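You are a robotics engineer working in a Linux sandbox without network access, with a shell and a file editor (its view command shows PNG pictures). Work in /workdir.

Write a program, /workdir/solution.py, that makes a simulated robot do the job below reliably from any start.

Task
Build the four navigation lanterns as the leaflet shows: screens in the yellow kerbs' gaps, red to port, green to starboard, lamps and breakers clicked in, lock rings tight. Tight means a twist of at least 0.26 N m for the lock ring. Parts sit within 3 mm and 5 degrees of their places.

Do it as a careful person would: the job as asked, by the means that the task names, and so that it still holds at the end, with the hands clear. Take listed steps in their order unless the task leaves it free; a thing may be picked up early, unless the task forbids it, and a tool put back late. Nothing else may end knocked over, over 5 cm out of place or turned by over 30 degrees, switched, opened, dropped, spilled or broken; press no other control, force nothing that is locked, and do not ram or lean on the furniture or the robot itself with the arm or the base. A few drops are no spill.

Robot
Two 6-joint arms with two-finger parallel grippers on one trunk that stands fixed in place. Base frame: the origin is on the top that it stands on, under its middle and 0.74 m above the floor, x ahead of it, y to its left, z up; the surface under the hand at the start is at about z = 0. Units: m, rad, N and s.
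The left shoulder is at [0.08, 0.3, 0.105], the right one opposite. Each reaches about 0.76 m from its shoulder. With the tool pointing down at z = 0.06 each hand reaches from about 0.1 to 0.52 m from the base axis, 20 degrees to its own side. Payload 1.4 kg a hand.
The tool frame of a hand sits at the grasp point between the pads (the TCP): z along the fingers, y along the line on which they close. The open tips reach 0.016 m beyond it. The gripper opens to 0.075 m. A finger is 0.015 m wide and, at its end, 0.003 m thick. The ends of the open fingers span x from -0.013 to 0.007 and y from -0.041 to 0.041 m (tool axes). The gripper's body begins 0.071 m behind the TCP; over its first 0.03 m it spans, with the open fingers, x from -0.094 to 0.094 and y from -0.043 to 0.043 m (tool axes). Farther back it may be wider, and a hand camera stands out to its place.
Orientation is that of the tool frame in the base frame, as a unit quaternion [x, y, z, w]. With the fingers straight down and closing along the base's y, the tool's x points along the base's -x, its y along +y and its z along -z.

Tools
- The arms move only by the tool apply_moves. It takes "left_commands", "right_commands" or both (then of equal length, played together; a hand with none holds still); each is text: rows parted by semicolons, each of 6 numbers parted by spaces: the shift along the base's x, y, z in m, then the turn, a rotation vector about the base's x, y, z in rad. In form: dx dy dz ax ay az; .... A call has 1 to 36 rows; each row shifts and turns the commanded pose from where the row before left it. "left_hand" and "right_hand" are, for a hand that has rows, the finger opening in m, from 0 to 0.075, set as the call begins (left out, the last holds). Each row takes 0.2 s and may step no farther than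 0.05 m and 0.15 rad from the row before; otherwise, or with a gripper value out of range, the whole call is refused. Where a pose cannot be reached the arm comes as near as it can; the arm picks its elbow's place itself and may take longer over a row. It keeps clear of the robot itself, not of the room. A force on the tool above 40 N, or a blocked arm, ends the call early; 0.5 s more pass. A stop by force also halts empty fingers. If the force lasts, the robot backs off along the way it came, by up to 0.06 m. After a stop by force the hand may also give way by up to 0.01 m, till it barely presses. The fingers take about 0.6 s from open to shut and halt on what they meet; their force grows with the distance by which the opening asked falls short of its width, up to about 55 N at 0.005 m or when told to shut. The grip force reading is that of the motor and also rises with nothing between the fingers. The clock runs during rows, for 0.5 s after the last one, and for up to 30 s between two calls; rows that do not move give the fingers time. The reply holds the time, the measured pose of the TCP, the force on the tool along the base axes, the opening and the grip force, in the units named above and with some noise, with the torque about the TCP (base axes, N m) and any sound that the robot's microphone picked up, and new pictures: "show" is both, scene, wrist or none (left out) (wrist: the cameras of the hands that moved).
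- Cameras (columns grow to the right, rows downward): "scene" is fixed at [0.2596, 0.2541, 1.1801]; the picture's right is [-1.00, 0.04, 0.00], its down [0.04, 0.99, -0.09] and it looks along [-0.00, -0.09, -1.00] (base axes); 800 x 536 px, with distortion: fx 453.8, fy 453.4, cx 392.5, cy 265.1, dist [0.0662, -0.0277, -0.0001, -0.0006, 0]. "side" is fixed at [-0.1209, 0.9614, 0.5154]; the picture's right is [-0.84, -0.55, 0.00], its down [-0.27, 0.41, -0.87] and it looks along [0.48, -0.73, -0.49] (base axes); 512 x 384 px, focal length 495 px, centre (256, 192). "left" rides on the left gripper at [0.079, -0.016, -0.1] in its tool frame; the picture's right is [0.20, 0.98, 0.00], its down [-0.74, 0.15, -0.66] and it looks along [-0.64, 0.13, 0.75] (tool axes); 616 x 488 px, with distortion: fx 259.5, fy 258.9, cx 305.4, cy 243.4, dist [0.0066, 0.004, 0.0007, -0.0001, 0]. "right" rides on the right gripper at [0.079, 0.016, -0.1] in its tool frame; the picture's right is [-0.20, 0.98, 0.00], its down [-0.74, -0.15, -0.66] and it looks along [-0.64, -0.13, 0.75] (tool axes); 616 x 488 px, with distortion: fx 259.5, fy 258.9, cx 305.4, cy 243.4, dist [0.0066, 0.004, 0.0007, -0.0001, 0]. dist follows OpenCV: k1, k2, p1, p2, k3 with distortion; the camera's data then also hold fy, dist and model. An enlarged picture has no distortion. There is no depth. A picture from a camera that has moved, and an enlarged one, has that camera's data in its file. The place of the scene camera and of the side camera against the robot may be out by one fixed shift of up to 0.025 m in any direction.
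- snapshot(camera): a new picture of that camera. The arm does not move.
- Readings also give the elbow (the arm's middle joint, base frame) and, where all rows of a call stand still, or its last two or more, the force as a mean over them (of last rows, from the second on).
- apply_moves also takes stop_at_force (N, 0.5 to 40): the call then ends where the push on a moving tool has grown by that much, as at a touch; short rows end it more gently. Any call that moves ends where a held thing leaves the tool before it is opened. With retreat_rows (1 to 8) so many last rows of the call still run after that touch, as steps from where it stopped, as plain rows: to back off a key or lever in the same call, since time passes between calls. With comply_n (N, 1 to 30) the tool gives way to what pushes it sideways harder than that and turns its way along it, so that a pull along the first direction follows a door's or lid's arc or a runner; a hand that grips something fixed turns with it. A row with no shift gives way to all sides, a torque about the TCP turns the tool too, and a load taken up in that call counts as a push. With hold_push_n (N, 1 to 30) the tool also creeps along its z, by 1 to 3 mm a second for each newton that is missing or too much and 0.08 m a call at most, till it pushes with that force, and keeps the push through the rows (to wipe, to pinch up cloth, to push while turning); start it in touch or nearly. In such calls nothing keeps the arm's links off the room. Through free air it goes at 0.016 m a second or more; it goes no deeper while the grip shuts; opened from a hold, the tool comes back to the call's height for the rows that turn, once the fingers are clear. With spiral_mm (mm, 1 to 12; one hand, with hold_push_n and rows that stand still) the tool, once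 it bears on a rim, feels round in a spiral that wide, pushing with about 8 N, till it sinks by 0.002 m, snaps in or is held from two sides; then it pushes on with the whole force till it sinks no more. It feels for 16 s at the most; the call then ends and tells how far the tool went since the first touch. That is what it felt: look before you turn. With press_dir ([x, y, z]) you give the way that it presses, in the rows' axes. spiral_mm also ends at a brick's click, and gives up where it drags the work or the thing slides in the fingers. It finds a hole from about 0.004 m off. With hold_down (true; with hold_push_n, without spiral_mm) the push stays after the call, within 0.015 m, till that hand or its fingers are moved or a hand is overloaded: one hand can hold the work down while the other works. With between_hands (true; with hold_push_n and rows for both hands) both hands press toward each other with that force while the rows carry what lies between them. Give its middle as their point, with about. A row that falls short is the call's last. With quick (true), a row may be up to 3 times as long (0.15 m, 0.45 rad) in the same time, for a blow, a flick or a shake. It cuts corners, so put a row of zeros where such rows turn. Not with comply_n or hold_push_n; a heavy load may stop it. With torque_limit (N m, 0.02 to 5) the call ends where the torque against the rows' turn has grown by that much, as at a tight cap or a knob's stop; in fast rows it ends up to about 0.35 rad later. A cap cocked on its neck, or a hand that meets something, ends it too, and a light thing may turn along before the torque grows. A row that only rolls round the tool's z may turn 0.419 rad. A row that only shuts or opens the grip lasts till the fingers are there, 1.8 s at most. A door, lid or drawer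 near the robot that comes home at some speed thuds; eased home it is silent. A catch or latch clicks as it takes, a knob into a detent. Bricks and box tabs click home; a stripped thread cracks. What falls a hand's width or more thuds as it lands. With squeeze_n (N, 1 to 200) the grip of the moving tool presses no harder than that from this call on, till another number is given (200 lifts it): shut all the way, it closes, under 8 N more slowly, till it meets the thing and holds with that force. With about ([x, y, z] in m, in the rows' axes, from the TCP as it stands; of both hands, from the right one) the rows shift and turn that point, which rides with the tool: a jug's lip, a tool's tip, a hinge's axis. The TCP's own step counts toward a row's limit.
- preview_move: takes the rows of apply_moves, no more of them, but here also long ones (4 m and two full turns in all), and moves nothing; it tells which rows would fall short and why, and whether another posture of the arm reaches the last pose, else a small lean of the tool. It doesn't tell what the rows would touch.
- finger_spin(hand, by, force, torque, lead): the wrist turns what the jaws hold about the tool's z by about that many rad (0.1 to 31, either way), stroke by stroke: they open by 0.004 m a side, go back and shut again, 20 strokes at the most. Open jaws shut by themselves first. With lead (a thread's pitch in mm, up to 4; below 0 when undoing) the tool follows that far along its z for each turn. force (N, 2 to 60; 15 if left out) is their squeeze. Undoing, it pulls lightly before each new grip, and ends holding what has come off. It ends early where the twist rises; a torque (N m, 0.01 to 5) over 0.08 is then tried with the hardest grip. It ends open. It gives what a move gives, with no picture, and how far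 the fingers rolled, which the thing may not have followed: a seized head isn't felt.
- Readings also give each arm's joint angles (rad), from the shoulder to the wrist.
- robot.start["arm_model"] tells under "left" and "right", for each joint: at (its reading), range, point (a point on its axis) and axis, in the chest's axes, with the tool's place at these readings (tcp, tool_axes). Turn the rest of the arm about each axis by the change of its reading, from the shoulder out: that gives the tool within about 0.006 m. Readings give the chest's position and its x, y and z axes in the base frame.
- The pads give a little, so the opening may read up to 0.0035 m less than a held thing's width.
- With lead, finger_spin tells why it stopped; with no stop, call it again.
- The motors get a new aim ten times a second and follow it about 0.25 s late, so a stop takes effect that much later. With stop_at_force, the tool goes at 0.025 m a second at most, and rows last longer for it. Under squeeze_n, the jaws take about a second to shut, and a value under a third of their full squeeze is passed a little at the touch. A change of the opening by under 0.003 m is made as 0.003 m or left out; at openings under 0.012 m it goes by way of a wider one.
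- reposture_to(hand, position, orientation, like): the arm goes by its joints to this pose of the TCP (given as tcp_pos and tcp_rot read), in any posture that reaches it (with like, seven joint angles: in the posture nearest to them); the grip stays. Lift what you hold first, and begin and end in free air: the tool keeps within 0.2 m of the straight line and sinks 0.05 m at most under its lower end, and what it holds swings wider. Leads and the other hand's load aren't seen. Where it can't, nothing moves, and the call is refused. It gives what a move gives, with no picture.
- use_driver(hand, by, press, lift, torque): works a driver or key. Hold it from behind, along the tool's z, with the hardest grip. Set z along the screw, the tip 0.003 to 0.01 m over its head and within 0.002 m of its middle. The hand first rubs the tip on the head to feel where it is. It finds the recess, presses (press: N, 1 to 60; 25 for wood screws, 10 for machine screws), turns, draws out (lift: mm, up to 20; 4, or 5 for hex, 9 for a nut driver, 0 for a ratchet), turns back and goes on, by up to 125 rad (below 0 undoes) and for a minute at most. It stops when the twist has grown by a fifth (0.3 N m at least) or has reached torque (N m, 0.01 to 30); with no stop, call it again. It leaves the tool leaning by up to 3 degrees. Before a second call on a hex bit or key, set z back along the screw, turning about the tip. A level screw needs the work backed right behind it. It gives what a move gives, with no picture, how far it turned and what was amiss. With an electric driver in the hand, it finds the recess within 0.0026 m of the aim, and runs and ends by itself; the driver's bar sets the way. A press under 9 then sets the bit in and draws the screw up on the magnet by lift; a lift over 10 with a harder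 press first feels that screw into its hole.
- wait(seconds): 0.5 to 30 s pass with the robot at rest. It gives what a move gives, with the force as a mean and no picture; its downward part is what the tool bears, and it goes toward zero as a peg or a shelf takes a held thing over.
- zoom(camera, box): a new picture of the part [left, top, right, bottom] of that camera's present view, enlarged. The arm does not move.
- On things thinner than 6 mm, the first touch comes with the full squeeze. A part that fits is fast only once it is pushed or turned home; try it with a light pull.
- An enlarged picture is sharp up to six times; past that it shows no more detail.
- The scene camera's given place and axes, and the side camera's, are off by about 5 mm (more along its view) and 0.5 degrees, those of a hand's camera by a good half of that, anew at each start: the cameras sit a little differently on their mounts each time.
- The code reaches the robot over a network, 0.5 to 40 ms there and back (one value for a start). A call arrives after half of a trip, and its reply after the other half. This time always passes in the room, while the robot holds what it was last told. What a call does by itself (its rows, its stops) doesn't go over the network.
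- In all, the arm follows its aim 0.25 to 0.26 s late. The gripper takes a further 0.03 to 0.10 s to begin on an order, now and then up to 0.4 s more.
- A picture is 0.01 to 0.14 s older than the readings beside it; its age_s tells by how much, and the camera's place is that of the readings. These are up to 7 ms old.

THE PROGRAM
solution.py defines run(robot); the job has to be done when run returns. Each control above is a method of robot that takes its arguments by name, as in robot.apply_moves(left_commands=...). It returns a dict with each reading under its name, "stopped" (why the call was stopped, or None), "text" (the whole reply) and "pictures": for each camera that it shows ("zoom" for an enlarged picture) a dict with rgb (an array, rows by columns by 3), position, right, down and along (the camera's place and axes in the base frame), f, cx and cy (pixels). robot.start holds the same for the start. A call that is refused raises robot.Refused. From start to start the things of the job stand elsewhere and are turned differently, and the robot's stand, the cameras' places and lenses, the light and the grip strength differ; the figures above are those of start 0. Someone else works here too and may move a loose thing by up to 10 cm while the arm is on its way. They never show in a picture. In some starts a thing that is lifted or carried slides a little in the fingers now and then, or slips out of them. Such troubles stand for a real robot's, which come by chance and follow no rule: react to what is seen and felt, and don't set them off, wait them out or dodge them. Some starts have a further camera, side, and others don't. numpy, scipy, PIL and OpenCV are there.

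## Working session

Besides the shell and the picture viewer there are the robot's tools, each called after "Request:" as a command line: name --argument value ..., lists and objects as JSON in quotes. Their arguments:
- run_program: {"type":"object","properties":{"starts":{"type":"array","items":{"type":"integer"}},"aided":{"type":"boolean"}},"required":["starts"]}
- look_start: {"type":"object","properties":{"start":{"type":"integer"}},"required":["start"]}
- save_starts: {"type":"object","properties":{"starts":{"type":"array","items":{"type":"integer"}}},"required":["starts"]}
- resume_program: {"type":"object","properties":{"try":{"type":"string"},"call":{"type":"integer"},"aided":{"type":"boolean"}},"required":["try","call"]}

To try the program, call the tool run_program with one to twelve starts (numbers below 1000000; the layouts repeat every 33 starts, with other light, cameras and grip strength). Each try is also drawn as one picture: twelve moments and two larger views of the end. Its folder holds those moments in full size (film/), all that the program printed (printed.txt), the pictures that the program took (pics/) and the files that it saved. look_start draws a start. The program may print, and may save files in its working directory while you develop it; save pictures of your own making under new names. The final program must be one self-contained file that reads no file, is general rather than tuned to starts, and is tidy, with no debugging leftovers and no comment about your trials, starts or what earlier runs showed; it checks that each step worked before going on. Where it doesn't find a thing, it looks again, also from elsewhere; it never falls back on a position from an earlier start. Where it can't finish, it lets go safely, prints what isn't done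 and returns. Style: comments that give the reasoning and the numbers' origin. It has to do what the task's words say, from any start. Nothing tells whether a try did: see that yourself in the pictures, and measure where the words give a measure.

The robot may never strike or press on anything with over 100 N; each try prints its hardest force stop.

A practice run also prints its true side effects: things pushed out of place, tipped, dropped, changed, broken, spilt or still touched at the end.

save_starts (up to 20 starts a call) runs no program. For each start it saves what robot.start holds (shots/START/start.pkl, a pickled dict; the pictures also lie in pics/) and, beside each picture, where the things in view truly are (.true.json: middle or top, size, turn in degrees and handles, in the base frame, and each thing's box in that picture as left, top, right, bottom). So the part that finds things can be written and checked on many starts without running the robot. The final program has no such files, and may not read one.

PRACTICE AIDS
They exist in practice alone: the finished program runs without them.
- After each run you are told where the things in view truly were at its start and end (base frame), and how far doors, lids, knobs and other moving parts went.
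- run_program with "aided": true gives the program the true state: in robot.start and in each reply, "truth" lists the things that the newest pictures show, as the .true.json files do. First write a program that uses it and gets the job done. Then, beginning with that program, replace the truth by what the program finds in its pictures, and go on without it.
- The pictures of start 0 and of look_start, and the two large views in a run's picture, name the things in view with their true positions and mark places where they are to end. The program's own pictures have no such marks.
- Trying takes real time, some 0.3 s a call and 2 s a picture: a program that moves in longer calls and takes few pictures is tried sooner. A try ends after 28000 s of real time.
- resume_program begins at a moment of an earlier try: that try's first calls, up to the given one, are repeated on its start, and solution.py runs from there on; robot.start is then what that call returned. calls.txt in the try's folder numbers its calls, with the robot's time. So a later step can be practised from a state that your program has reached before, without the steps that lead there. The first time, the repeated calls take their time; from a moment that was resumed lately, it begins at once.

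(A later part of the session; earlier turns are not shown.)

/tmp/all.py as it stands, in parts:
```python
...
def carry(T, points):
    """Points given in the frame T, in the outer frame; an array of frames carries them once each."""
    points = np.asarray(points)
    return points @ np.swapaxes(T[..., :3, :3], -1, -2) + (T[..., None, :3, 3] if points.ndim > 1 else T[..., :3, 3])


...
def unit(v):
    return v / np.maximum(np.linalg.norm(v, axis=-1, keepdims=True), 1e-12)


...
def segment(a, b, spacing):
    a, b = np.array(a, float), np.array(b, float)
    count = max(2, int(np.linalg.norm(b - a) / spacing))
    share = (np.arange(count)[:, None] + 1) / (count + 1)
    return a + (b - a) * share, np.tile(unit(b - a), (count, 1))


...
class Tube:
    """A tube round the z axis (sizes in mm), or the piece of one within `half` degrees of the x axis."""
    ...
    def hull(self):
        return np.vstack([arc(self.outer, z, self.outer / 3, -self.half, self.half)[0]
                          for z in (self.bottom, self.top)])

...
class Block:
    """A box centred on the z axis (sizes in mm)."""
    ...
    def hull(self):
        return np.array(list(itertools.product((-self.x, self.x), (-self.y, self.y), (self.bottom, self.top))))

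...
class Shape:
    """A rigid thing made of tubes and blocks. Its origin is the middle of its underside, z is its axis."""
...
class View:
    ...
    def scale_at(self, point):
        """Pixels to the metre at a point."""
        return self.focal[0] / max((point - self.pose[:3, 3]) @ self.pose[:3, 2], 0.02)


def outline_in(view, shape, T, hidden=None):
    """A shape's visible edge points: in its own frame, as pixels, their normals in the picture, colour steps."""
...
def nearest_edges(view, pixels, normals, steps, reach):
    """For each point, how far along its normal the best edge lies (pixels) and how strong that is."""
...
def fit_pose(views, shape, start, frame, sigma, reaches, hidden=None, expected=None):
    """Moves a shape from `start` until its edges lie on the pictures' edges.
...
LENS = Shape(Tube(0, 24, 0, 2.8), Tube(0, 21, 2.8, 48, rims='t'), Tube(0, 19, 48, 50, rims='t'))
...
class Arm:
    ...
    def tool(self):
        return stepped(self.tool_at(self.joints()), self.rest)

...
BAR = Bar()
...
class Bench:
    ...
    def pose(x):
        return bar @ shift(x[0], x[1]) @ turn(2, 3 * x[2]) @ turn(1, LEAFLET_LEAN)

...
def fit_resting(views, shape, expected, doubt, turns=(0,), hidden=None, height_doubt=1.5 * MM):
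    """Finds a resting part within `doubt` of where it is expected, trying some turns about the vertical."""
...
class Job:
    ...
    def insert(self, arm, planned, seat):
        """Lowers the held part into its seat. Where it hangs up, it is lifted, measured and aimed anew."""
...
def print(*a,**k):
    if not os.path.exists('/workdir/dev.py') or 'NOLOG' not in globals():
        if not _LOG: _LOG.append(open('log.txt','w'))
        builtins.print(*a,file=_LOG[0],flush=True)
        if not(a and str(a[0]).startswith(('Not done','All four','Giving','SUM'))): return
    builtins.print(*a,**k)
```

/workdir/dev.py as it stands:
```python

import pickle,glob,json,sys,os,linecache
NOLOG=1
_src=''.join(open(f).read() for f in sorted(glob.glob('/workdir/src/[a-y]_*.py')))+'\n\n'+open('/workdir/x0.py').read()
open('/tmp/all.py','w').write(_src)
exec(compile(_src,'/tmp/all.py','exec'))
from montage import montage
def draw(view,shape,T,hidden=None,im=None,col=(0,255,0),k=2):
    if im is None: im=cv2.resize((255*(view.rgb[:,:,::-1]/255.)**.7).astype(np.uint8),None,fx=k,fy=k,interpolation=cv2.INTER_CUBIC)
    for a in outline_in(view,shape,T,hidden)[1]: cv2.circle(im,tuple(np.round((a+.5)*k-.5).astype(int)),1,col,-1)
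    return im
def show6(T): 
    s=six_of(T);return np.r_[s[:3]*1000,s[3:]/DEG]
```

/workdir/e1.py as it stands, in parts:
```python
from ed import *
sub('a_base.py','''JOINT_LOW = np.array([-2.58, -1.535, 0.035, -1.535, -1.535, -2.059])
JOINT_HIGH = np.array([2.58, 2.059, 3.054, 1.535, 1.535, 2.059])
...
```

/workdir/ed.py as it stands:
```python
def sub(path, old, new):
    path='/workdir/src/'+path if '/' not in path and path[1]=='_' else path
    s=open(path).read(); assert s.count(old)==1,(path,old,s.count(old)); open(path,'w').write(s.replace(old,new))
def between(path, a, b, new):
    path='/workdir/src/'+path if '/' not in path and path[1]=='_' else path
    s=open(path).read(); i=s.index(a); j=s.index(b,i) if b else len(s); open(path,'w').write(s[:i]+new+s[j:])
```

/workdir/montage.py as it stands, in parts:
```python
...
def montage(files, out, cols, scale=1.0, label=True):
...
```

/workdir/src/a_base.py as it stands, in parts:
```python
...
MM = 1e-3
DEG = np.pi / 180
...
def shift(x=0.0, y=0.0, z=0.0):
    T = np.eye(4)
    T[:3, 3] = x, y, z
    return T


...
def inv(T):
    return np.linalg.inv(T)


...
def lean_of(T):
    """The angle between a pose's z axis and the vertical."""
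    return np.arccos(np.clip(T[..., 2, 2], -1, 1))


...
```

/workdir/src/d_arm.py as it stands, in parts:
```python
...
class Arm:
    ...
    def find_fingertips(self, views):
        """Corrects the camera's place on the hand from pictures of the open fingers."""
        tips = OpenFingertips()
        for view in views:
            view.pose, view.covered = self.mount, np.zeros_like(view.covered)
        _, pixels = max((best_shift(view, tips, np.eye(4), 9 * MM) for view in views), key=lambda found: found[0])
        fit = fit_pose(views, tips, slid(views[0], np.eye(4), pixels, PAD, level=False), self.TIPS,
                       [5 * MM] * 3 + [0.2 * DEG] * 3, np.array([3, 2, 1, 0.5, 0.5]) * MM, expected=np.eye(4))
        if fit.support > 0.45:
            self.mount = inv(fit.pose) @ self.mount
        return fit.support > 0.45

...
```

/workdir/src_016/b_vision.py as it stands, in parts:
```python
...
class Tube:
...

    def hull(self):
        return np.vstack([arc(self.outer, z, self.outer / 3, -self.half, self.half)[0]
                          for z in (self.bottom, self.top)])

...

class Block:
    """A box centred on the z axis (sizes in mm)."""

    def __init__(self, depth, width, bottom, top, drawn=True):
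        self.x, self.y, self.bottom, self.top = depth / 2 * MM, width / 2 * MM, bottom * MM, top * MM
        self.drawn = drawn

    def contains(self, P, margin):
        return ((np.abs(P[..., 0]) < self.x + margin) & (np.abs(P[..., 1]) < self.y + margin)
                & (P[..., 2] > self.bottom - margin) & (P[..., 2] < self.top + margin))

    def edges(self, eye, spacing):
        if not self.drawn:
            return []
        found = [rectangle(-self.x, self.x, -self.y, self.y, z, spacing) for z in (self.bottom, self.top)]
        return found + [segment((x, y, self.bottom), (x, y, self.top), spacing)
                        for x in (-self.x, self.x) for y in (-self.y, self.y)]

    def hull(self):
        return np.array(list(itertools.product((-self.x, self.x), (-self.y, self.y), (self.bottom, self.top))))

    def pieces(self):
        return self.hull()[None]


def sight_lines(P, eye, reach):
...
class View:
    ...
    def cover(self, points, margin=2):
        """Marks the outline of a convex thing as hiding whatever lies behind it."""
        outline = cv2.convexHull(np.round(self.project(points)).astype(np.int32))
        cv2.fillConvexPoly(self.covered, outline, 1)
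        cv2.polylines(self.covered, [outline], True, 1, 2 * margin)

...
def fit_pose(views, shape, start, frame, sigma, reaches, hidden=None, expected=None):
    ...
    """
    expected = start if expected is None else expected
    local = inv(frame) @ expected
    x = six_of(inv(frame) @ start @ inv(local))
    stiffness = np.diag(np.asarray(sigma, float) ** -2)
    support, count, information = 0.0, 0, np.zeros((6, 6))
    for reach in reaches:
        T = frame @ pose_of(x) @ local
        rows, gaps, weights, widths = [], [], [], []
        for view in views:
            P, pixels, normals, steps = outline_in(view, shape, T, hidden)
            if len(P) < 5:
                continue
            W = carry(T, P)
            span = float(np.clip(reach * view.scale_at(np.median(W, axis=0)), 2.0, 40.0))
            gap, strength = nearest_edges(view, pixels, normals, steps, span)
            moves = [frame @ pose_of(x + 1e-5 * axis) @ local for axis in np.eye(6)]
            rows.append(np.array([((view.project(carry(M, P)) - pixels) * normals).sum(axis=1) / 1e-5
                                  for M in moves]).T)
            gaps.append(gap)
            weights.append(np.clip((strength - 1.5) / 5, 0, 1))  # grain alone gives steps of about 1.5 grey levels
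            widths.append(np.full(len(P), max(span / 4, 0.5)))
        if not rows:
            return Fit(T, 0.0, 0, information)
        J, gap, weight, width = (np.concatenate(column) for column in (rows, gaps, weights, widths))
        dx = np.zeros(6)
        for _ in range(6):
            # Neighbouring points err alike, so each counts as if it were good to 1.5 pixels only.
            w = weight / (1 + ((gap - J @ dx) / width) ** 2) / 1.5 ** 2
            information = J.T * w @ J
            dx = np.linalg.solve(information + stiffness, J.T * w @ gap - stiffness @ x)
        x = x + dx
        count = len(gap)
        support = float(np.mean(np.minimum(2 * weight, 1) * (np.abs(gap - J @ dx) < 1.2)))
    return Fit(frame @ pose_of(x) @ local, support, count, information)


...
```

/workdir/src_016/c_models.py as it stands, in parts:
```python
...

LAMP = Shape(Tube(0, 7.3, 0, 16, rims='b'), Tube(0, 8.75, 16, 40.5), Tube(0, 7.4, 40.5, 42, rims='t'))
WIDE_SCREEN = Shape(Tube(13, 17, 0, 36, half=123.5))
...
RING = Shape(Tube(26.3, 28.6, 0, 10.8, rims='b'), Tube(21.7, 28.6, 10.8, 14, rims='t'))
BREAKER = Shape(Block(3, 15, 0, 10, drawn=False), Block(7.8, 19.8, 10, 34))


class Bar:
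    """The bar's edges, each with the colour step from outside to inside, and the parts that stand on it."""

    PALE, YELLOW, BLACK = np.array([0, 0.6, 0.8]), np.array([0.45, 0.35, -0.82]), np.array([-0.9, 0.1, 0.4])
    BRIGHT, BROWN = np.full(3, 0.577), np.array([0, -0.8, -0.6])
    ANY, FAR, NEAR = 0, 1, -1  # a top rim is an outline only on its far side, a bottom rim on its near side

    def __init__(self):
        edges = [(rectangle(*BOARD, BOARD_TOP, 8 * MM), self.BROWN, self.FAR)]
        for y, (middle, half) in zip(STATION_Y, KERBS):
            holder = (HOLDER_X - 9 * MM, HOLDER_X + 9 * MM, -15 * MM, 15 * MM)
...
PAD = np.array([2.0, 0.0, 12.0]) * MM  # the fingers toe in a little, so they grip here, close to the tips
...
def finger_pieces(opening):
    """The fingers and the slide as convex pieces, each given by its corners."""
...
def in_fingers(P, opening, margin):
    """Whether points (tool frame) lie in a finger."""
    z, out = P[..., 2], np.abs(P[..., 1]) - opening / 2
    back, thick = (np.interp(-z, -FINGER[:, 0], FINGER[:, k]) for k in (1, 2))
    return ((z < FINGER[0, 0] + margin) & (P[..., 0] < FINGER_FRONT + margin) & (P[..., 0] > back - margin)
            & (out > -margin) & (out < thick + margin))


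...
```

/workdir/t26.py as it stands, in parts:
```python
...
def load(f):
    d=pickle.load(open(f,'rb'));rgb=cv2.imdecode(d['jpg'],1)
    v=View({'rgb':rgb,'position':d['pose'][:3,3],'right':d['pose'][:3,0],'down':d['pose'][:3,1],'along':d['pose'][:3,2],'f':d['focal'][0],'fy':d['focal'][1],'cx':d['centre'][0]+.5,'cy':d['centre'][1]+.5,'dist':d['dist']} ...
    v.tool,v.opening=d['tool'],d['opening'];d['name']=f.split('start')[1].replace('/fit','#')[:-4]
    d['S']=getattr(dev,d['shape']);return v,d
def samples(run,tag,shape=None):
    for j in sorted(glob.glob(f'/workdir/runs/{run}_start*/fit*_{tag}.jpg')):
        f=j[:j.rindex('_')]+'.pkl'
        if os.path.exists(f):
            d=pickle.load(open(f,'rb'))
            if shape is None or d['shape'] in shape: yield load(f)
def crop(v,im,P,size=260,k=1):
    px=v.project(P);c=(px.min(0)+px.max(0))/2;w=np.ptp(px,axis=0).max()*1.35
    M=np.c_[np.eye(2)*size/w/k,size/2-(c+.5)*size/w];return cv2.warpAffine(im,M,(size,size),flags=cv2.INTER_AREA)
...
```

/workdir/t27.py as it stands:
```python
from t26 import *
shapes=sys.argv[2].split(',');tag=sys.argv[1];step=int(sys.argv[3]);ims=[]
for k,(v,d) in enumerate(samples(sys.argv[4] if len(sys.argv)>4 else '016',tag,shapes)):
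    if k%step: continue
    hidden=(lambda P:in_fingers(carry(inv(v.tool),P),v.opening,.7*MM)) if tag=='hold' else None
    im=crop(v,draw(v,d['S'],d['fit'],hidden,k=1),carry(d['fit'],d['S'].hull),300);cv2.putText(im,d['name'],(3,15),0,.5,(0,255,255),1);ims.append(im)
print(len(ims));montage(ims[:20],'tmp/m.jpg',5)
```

View /workdir/tmp/m.jpg

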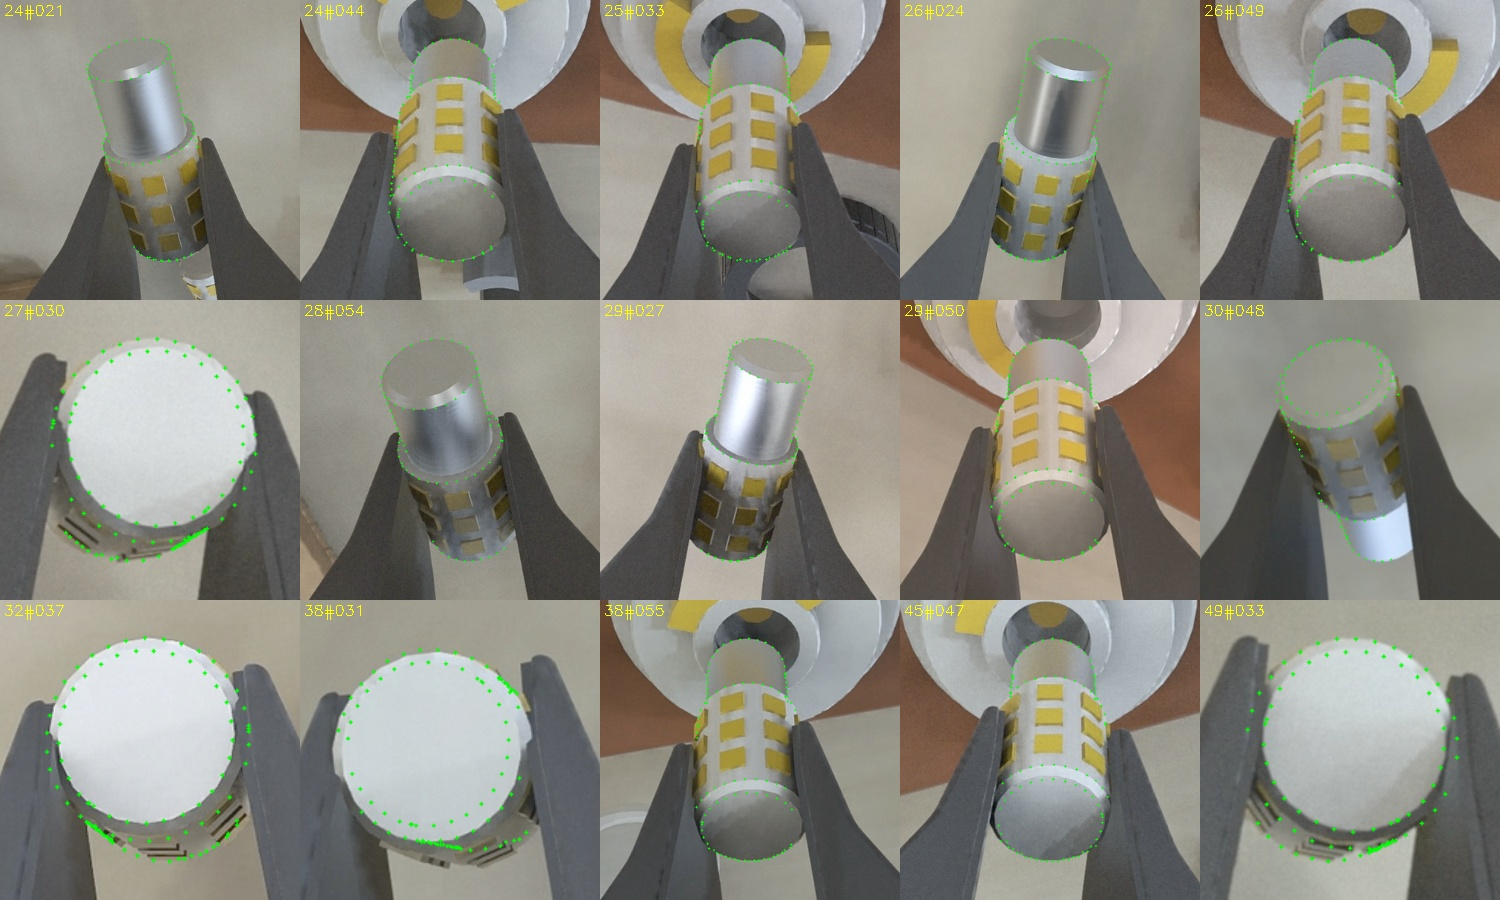

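```bash
cd /workdir && cat > t28.py <<'EOF'
from t26 import *
import collections
R=collections.defaultdict(list)
for tag in('locate','hold','seated'):
    seen=set()
    for j in sorted(glob.glob(f'/workdir/runs/016_start*/fit*_{tag}.jpg')):
        d=pickle.load(open(j[:j.rindex('_')]+'.pkl','rb'));S=getattr(dev,d['shape'])
        a,b=carry(d['fit'],S.middle),carry(d['expected'],S.middle);e=(a-b)@d['pose'][:3,:3]
        los=unit(b-d['pose'][:3,3]);up=unit(np.cross(los,d['pose'][:3,0]));rt=np.cross(up,los)
        R[tag,d['shape']].append(np.r_[(a-b)@los,(a-b)@up,(a-b)@rt,(a-b)[2]]*1000)
for k,v in sorted(R.items()):
    v=np.array(v);print(k,len(v),'median los,down,right,z',np.median(v,0),'iqr/1.35',(np.percentile(v,75,0)-np.percentile(v,25,0))/1.35)
EOF
python t28.py
```

```text
('hold', 'BREAKER') 178 median los,down,right,z [ 0.0 -0.0  0.0 -0.0] iqr/1.35 [0.5 0.1 0.1 0.4]
('hold', 'LAMP') 115 median los,down,right,z [-0.8 -0.2  0.1  0.5] iqr/1.35 [2.0 0.6 0.4 2.0]
('hold', 'LENS') 66 median los,down,right,z [-0.0  0.0 -0.0  0.0] iqr/1.35 [0.3 0.2 0.1 0.2]
('hold', 'MEDIUM_SCREEN') 35 median los,down,right,z [-0.0  0.0 -0.0  0.1] iqr/1.35 [0.1 0.1 0.0 0.2]
('hold', 'NARROW_SCREEN') 21 median los,down,right,z [-0.5  0.2 -0.1  0.3] iqr/1.35 [0.4 0.4 0.3 0.3]
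('hold', 'RING') 47 median los,down,right,z [ 0.0  0.0 -0.0 -0.1] iqr/1.35 [0.5 0.6 0.2 0.3]
('hold', 'WIDE_SCREEN') 49 median los,down,right,z [-0.0  0.1 -0.0  0.1] iqr/1.35 [0.3 0.4 0.1 0.4]
('locate', 'BREAKER') 80 median los,down,right,z [-0.1 -0.9 -0.3 -0.3] iqr/1.35 [1.3 1.0 1.2 1.0]
('locate', 'LAMP') 161 median los,down,right,z [-1.2 -0.4  0.1  0.6] iqr/1.35 [2.2 1.8 2.7 1.4]
('locate', 'LENS') 63 median los,down,right,z [-0.3  0.1 -0.2  0.4] iqr/1.35 [0.8 0.8 1.1 1.1]
('locate', 'MEDIUM_SCREEN') 12 median los,down,right,z [ 1.6 -0.5  0.1 -1.2] iqr/1.35 [0.6 1.1 0.4 1.0]
('locate', 'NARROW_SCREEN') 14 median los,down,right,z [ 1.4 -0.2 -0.1 -1.2] iqr/1.35 [0.6 1.0 0.7 0.5]
('locate', 'RING') 43 median los,down,right,z [-1.0 -0.4 -0.2  0.6] iqr/1.35 [0.7 1.0 1.0 0.7]
('locate', 'WIDE_SCREEN') 26 median los,down,right,z [ 1.8 -0.5 -0.1 -1.8] iqr/1.35 [1.2 1.1 1.0 1.3]
('seated', 'BREAKER') 42 median los,down,right,z [-0.2 -0.4  0.1  0.0] iqr/1.35 [0.8 0.3 0.2 0.7]
('seated', 'LAMP') 40 median los,down,right,z [-3.6  0.2 -0.2  3.2] iqr/1.35 [0.7 0.2 0.3 0.7]
('seated', 'LENS') 34 median los,down,right,z [-0.7 -0.3 -0.6  0.4] iqr/1.35 [0.7 0.5 0.4 0.5]
('seated', 'MEDIUM_SCREEN') 10 median los,down,right,z [ 1.4  0.3 -0.5 -1.1] iqr/1.35 [0.2 0.3 0.4 0.2]
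('seated', 'NARROW_SCREEN') 10 median los,down,right,z [ 0.5 -0.3 -0.5 -0.7] iqr/1.35 [0.3 0.4 0.5 0.3]
('seated', 'RING') 65 median los,down,right,z [-2.3  0.1 -0.1  2.1] iqr/1.35 [0.5 0.2 0.2 0.6]
('seated', 'WIDE_SCREEN') 20 median los,down,right,z [ 1.5  0.1 -0.6 -1.3] iqr/1.35 [0.5 0.6 0.8 0.7]
```

```bash
cd /workdir && python t27.py seated WIDE_SCREEN,MEDIUM_SCREEN,NARROW_SCREEN,LAMP 8 && python - <<'EOF'
import cv2
im=cv2.imread('/workdir/tmp/m.jpg');cv2.imwrite('/workdir/tmp/m.jpg',im[:600])
EOF
```

```text
10
```

View /workdir/tmp/m.jpg

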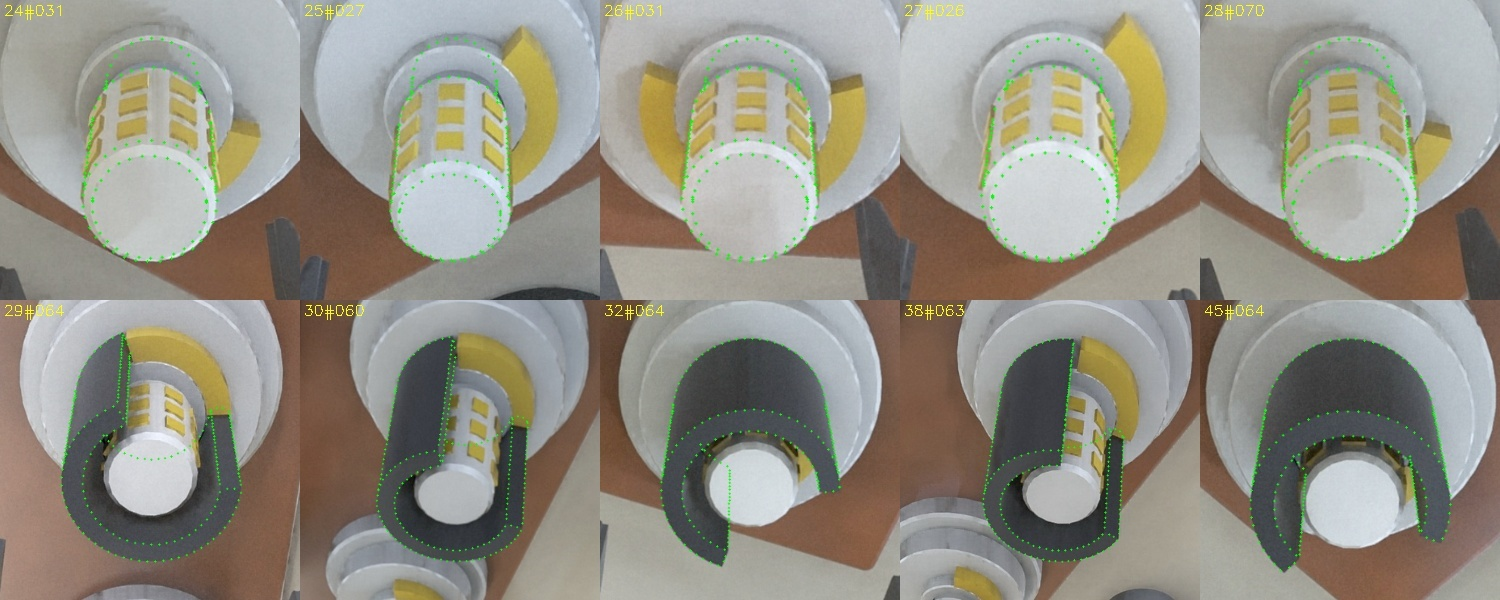

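```bash
cd /workdir && cat > e3.py <<'EOF'
from ed import *
between('a_base.py','class Block:','    def hull(self):\n        return np.array(list','''class Block:
    """A box centred on the z axis, its edges rounded off (sizes in mm)."""

    def __init__(self, depth, width, bottom, top, rounding=0.0):
        self.x, self.y, self.bottom, self.top = depth / 2 * MM, width / 2 * MM, bottom * MM, top * MM
        self.middle = np.array([0, 0, self.bottom + self.top]) / 2
        self.rounding = rounding * MM
        self.core = np.array([self.x, self.y, (self.top - self.bottom) / 2]) - self.rounding

    def contains(self, P, margin):
        beyond = np.abs(P - self.middle) - self.core
        depth = np.linalg.norm(np.maximum(beyond, 0), axis=-1) + np.minimum(beyond.max(axis=-1), 0)
        return depth < self.rounding + margin

    def edges(self, eye, spacing):
        found = []
        for along, signs in itertools.product(np.eye(3), itertools.product((-1, 1), repeat=2)):
            corner = np.insert(signs, along.argmax(), 0)
            at = self.middle + corner * self.core
            grazing = unit(np.cross(along, eye - at))  # an outline runs where the line of sight grazes the rounding
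            outward = next((n for n in (grazing, -grazing) if (n * corner >= 0).all()), unit(corner))
            found.append(segment(*(at + self.rounding * outward + end * along * self.core for end in (-1, 1)), spacing))
        return found

''')
sub('c_models.py','Block(3, 15, 0, 10, drawn=False), Block(7.8, 19.8, 10, 34)','Block(3, 15, 0, 10), Block(8, 20, 10, 34, 1)')
EOF
python e3.py; cat > t29.py <<'EOF'
from t26 import *
MK={'LAMP':(lambda a,c,r,e,b,t,u:Shape(Tube(0,a,0,c,rims='b'),Tube(0,r,c,e,rims='b'),Tube(0,b,e,t),Tube(0,u,t,42,rims='t')),[6.6,1,7.5,16,8.95,40.5,7.6],['LAMP'],.15),
 'BREAKER':(lambda d,w,b,t,r,bd,bw:Shape(Block(bd,bw,0,b+1),Block(d,w,b,t,r)),[8,20,10,34,1,3,15],['BREAKER'],.2),
 'WIDE':(lambda i,o,h,a:Shape(Tube(i,o,0,h,half=123.5+a*4)),[13,16.85,36,0],['WIDE_SCREEN'],.1),
 'MEDIUM':(lambda i,o,h,a:Shape(Tube(i,o,0,h,half=112.3+a*4)),[13,16.85,36,0],['MEDIUM_SCREEN'],.1),
 'NARROW':(lambda i,o,h,a:Shape(Tube(i,o,0,h,half=67.2+a*4)),[13,16.85,36,0],['NARROW_SCREEN'],.1),
 'LENS':(lambda f,h,r,c,t:Shape(Tube(0,f,0,h),Tube(0,r,h,c,rims='t'),Tube(0,t,c,50,rims='t')),[24,2.8,21,48,19],['LENS'],.15)}
def hid(v,d,tag):
    if tag=='hold': return lambda P:in_fingers(carry(inv(v.tool),P),v.opening,.7*MM)
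    base=d['expected'].copy();base[2,3]=0;I=inv(base)
    things=Shape(BAR.holder) if d['shape']=='BREAKER' else BAR.lantern
    def h(P):
        Q=carry(I,P);m=things.contains(Q,-.4*MM)
        if 'SCREEN' in d['shape']: m|=LAMP.contains(Q-[0,0,.026],0)
        return m|in_fingers(carry(inv(v.tool),P),v.opening,.7*MM)
    return h
def agree(v,S,T,h):
    P,px,n,st=outline_in(v,S,T,h)
    if len(P)<5: return 0
    sc=v.scale_at(T[:3,3]);g,s=nearest_edges(v,px,n,st,.6*MM*sc)
    return np.mean(np.clip((s-1.5)/5,0,1)*np.exp(-.5*(g/sc/(.15*MM))**2))
def run(name):
    mk,x,shapes,step=MK[name];x=np.array(x,float);D=[]
    for tag,n in(('seated',14),('hold',10)):
        L=[(v,d) for v,d in samples('016',tag,shapes) if np.linalg.norm(d['fit'][:3,3]-d['expected'][:3,3])<.0055 and lean_of(d['fit'])<.1]
        D+=[[tag,v,d,hid(v,d,tag),d['fit']] for v,d in L[::max(1,len(L)//n)]]
    def score(x,keep=False):
        S=mk(*x);tot=[]
        for e in D:
            tag,v,d,h,T=e
            if tag=='seated': f=fit_pose([v],S,T,shift(*carry(d['expected'],S.middle)),[.5*MM,.5*MM,.01*MM,.5*DEG,.5*DEG,5*DEG],np.array([1,.6,.5] if keep else [.5])*MM,h,expected=d['expected'])
            else: f=fit_pose([v],S,T,v.tool@shift(*PAD),[4*MM,1*MM,4*MM,1*DEG,5*DEG,3*DEG],np.array([1,.6,.5] if keep else [.5])*MM,h)
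            if keep: e[4]=f.pose
            tot.append(agree(v,S,f.pose,h))
        return np.mean(tot)
    for it in range(3):
        score(x,True);best=score(x)
        for i in range(len(x)):
            for s in(1,-1):
                moved=False
                while True:
                    y=x.copy();y[i]+=s*step/(1+(it>0));c=score(y)
                    if c>best+1e-4: x,best,moved=y,c,True
                    else: break
                if moved: break
    S=mk(*x);B=[]
    for tag,v,d,h,T in D:
        if tag=='seated':
            f=fit_pose([v],S,T,shift(*carry(T,S.middle)),[4*MM,4*MM,4*MM,2*DEG,2*DEG,6*DEG],np.array([2,1,.6,.5])*MM,h)
            a,b=carry(f.pose,S.middle),carry(d['expected'],S.middle);B.append([(a-b)@unit(b-v.pose[:3,3])*1000,(a-b)[2]*1000,f.support*100])
    print(name,len(D),np.round(x,2).tolist(),round(best,3),'los,z,support',np.median(B,0),np.std(B,0),flush=True)
for n in sys.argv[1:]: run(n)
EOF
(timeout 570 python t29.py LAMP WIDE NARROW > tmp/a.txt 2>&1 & timeout 570 python t29.py BREAKER MEDIUM LENS > tmp/b.txt 2>&1; wait; cat tmp/a.txt tmp/b.txt)
```

```text
LAMP 31 [6.52, 0.1, 7.5, 16.37, 8.95, 40.88, 7.9] 0.72 los,z,support [-0.1  0.1 79.4] [0.3 0.3 6.8]
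WIDE 33 [12.9, 16.85, 36.05, 0.05] 0.776 los,z,support [ 0.3 -0.2 90.4] [0.5 0.4 7.3]
NARROW 28 [12.9, 16.85, 36.1, 0.1] 0.88 los,z,support [-0.5  0.1 96.5] [0.6 0.2 1.1]
BREAKER 32 [7.8, 19.6, 9.1, 33.9, 1.0, 3.0, 15.0] 0.715 los,z,support [-0.4  0.3 82.7] [ 1.7  1.4 11.6]
MEDIUM 22 [12.85, 16.85, 36.1, 0.05] 0.821 los,z,support [ 0.1  0.1 89.5] [0.4 0.2 4.3]
LENS 28 [24.08, 2.58, 21.0, 47.92, 19.0] 0.694 los,z,support [-0.2  0.3 84.7] [0.7 0.6 5.7]Traceback (most recent call last):
  File "/workdir/e3.py", line 2, in <module>
    between('a_base.py','class Block:','    def hull(self):\n        return np.array(list','''class Block:
    ~~~~~~~^^^^^^^^^^^^^^^^^^^^^^^^^^^^^^^^^^^^^^^^^^^^^^^^^^^^^^^^^^^^^^^^^^^^^^^^^^^^^^^^^^^^^^^^^^^^^^^
        """A box centred on the z axis, its edges rounded off (sizes in mm)."""
        ^^^^^^^^^^^^^^^^^^^^^^^^^^^^^^^^^^^^^^^^^^^^^^^^^^^^^^^^^^^^^^^^^^^^^^^
    ...<21 lines>...
    
    
    ''')
    ^^^^
  File "/workdir/ed.py", line 6, in between
    s=open(path).read(); i=s.index(a); j=s.index(b,i) if b else len(s); open(path,'w').write(s[:i]+new+s[j:])
                           ~~~~~~~^^^
ValueError: substring not found
```

```bash
cd /workdir && grep -n "^class Block" src/*.py && sed -i "s/between('a_base.py'/between('b_vision.py'/" e3.py && python e3.py && python - <<'EOF'
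from ed import *
sub('t29.py'.replace('t29','/workdir/t29')," 'LENS':",""" 'RING':(lambda i,o,h,j,t:Shape(Tube(i,o,0,h,rims='b'),Tube(j,o,h,t,rims='t')),[26.3,28.9,10.8,21.9,14],['RING'],.15),
 'LENS':""")
sub('/workdir/t29.py',"and lean_of(d['fit'])<.1]","and lean_of(d['fit'])<.1 and not(tag=='seated' and name=='RING' and d['expected'][2,3]>.03)]")
sub('/workdir/t29.py',"        return m|in_f","        if d['shape']=='RING': m|=LENS.contains(Q-[0,0,.0358],0)\n        return m|in_f")
EOF
(timeout 570 python t29.py BREAKER > tmp/a.txt 2>&1 & timeout 570 python t29.py RING > tmp/b.txt 2>&1; wait; cat tmp/a.txt tmp/b.txt)
```

```text
src/b_vision.py:72:class Block:
BREAKER 32 [8.2, 20.1, 8.6, 34.2, 1.1, 3.1, 14.8] 0.734 los,z,support [-0.6  0.5 86.9] [ 2.1  1.8 13.2]
RING 28 [26.22, 28.75, 10.95, 21.82, 14.3] 0.612 los,z,support [-1.0  0.7 68.2] [0.7 0.6 6.6]
```

```bash
cd /workdir && cat > e4.py <<'EOF'
from ed import *
between('c_models.py','LAMP = Shape(','\n\nclass Bar','''LAMP = Shape(Tube(0, 7.5, 0, 16.4, rims='b'), Tube(0, 8.95, 16.4, 40.9), Tube(0, 7.9, 40.9, 42, rims='t'))
WIDE_SCREEN, MEDIUM_SCREEN, NARROW_SCREEN = (Shape(Tube(12.9, 16.85, 0, 36, half)) for half in (123.7, 112.5, 67.5))
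LENS = Shape(Tube(0, 24.1, 0, 2.6), Tube(0, 21, 2.6, 47.9, rims='t'), Tube(0, 19, 47.9, 50, rims='t'))
RING = Shape(Tube(26.2, 28.85, 0, 11, rims='b'), Tube(21.8, 28.85, 11, 14.2, rims='t'))
BREAKER = Shape(Block(3, 15, 0, 9.5), Block(8.1, 20, 8.7, 34.1, rounding=1.1))
''')
sub('b_vision.py',"rows, gaps, weights, widths = [], [], [], []","rows, gaps, weights, widths, limits = [], [], [], [], []")
sub('b_vision.py',"            span = float(np.clip(reach * view.scale_at(np.median(W, axis=0)), 2.0, 40.0))\n","            scale = view.scale_at(np.median(W, axis=0))\n            span = float(np.clip(reach * scale, 2.0, 40.0))\n")
sub('b_vision.py',"            widths.append(np.full(len(P), max(span / 4, 0.5)))\n","            widths.append(np.full(len(P), max(span / 4, 0.5)))\n            limits.append(np.full(len(P), max(0.3 * MM * scale, 1.2)))\n")
sub('b_vision.py',"(np.abs(gap - J @ dx) < 1.2)","(np.abs(gap - J @ dx) < np.concatenate(limits))")
EOF
python e4.py; cat > t30.py <<'EOF'
from t26 import *
import collections
ims=[];R=collections.defaultdict(list);seen=set()
for v,d in samples('016','locate'):
    key=(d['name'][:2],tuple((d['expected'][:3,3]*200).round()))
    if key in seen: continue
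    seen.add(key)
    for piece in finger_pieces(v.opening): v.cover(carry(v.tool,piece),3)
    S=d['S'];E=d['expected'];rnd=d['shape'] in('LAMP','LENS','RING') and abs(E[2,2])>.9
    f=fit_resting([v],S,E,12*MM,(0,) if rnd else np.array([0,-12,12])*DEG)
    R[d['shape']].append(f.support)
    im=crop(v,draw(v,S,f.pose,k=1),carry(f.pose,S.hull)*.999+.001*f.pose[:3,3],200);cv2.putText(im,f"{d['name']} {f.support:.2f} {f.count}",(3,15),0,.5,(0,255,255),1);ims.append((f.support,im))
for k,v in R.items(): print(k,len(v),np.percentile(v,[0,5,25,50,90])*100)
ims.sort(key=lambda a:a[0]);montage([i for _,i in ims[:32]],'tmp/m.jpg',8)
EOF
python t30.py
```

```text
LAMP 104 [ 0.8 34.6 80.1 87.8 92.4]
WIDE_SCREEN 26 [84.4 86.0 91.9 93.3 96.1]
NARROW_SCREEN 14 [ 38.1  75.5  97.0  97.8 100.0]
MEDIUM_SCREEN 12 [86.5 89.4 92.0 94.1 95.8]
LENS 42 [ 4.0 86.3 89.7 92.1 95.0]
BREAKER 54 [39.8 68.8 82.2 88.2 95.8]
RING 38 [62.5 65.1 75.8 80.7 89.5]
```

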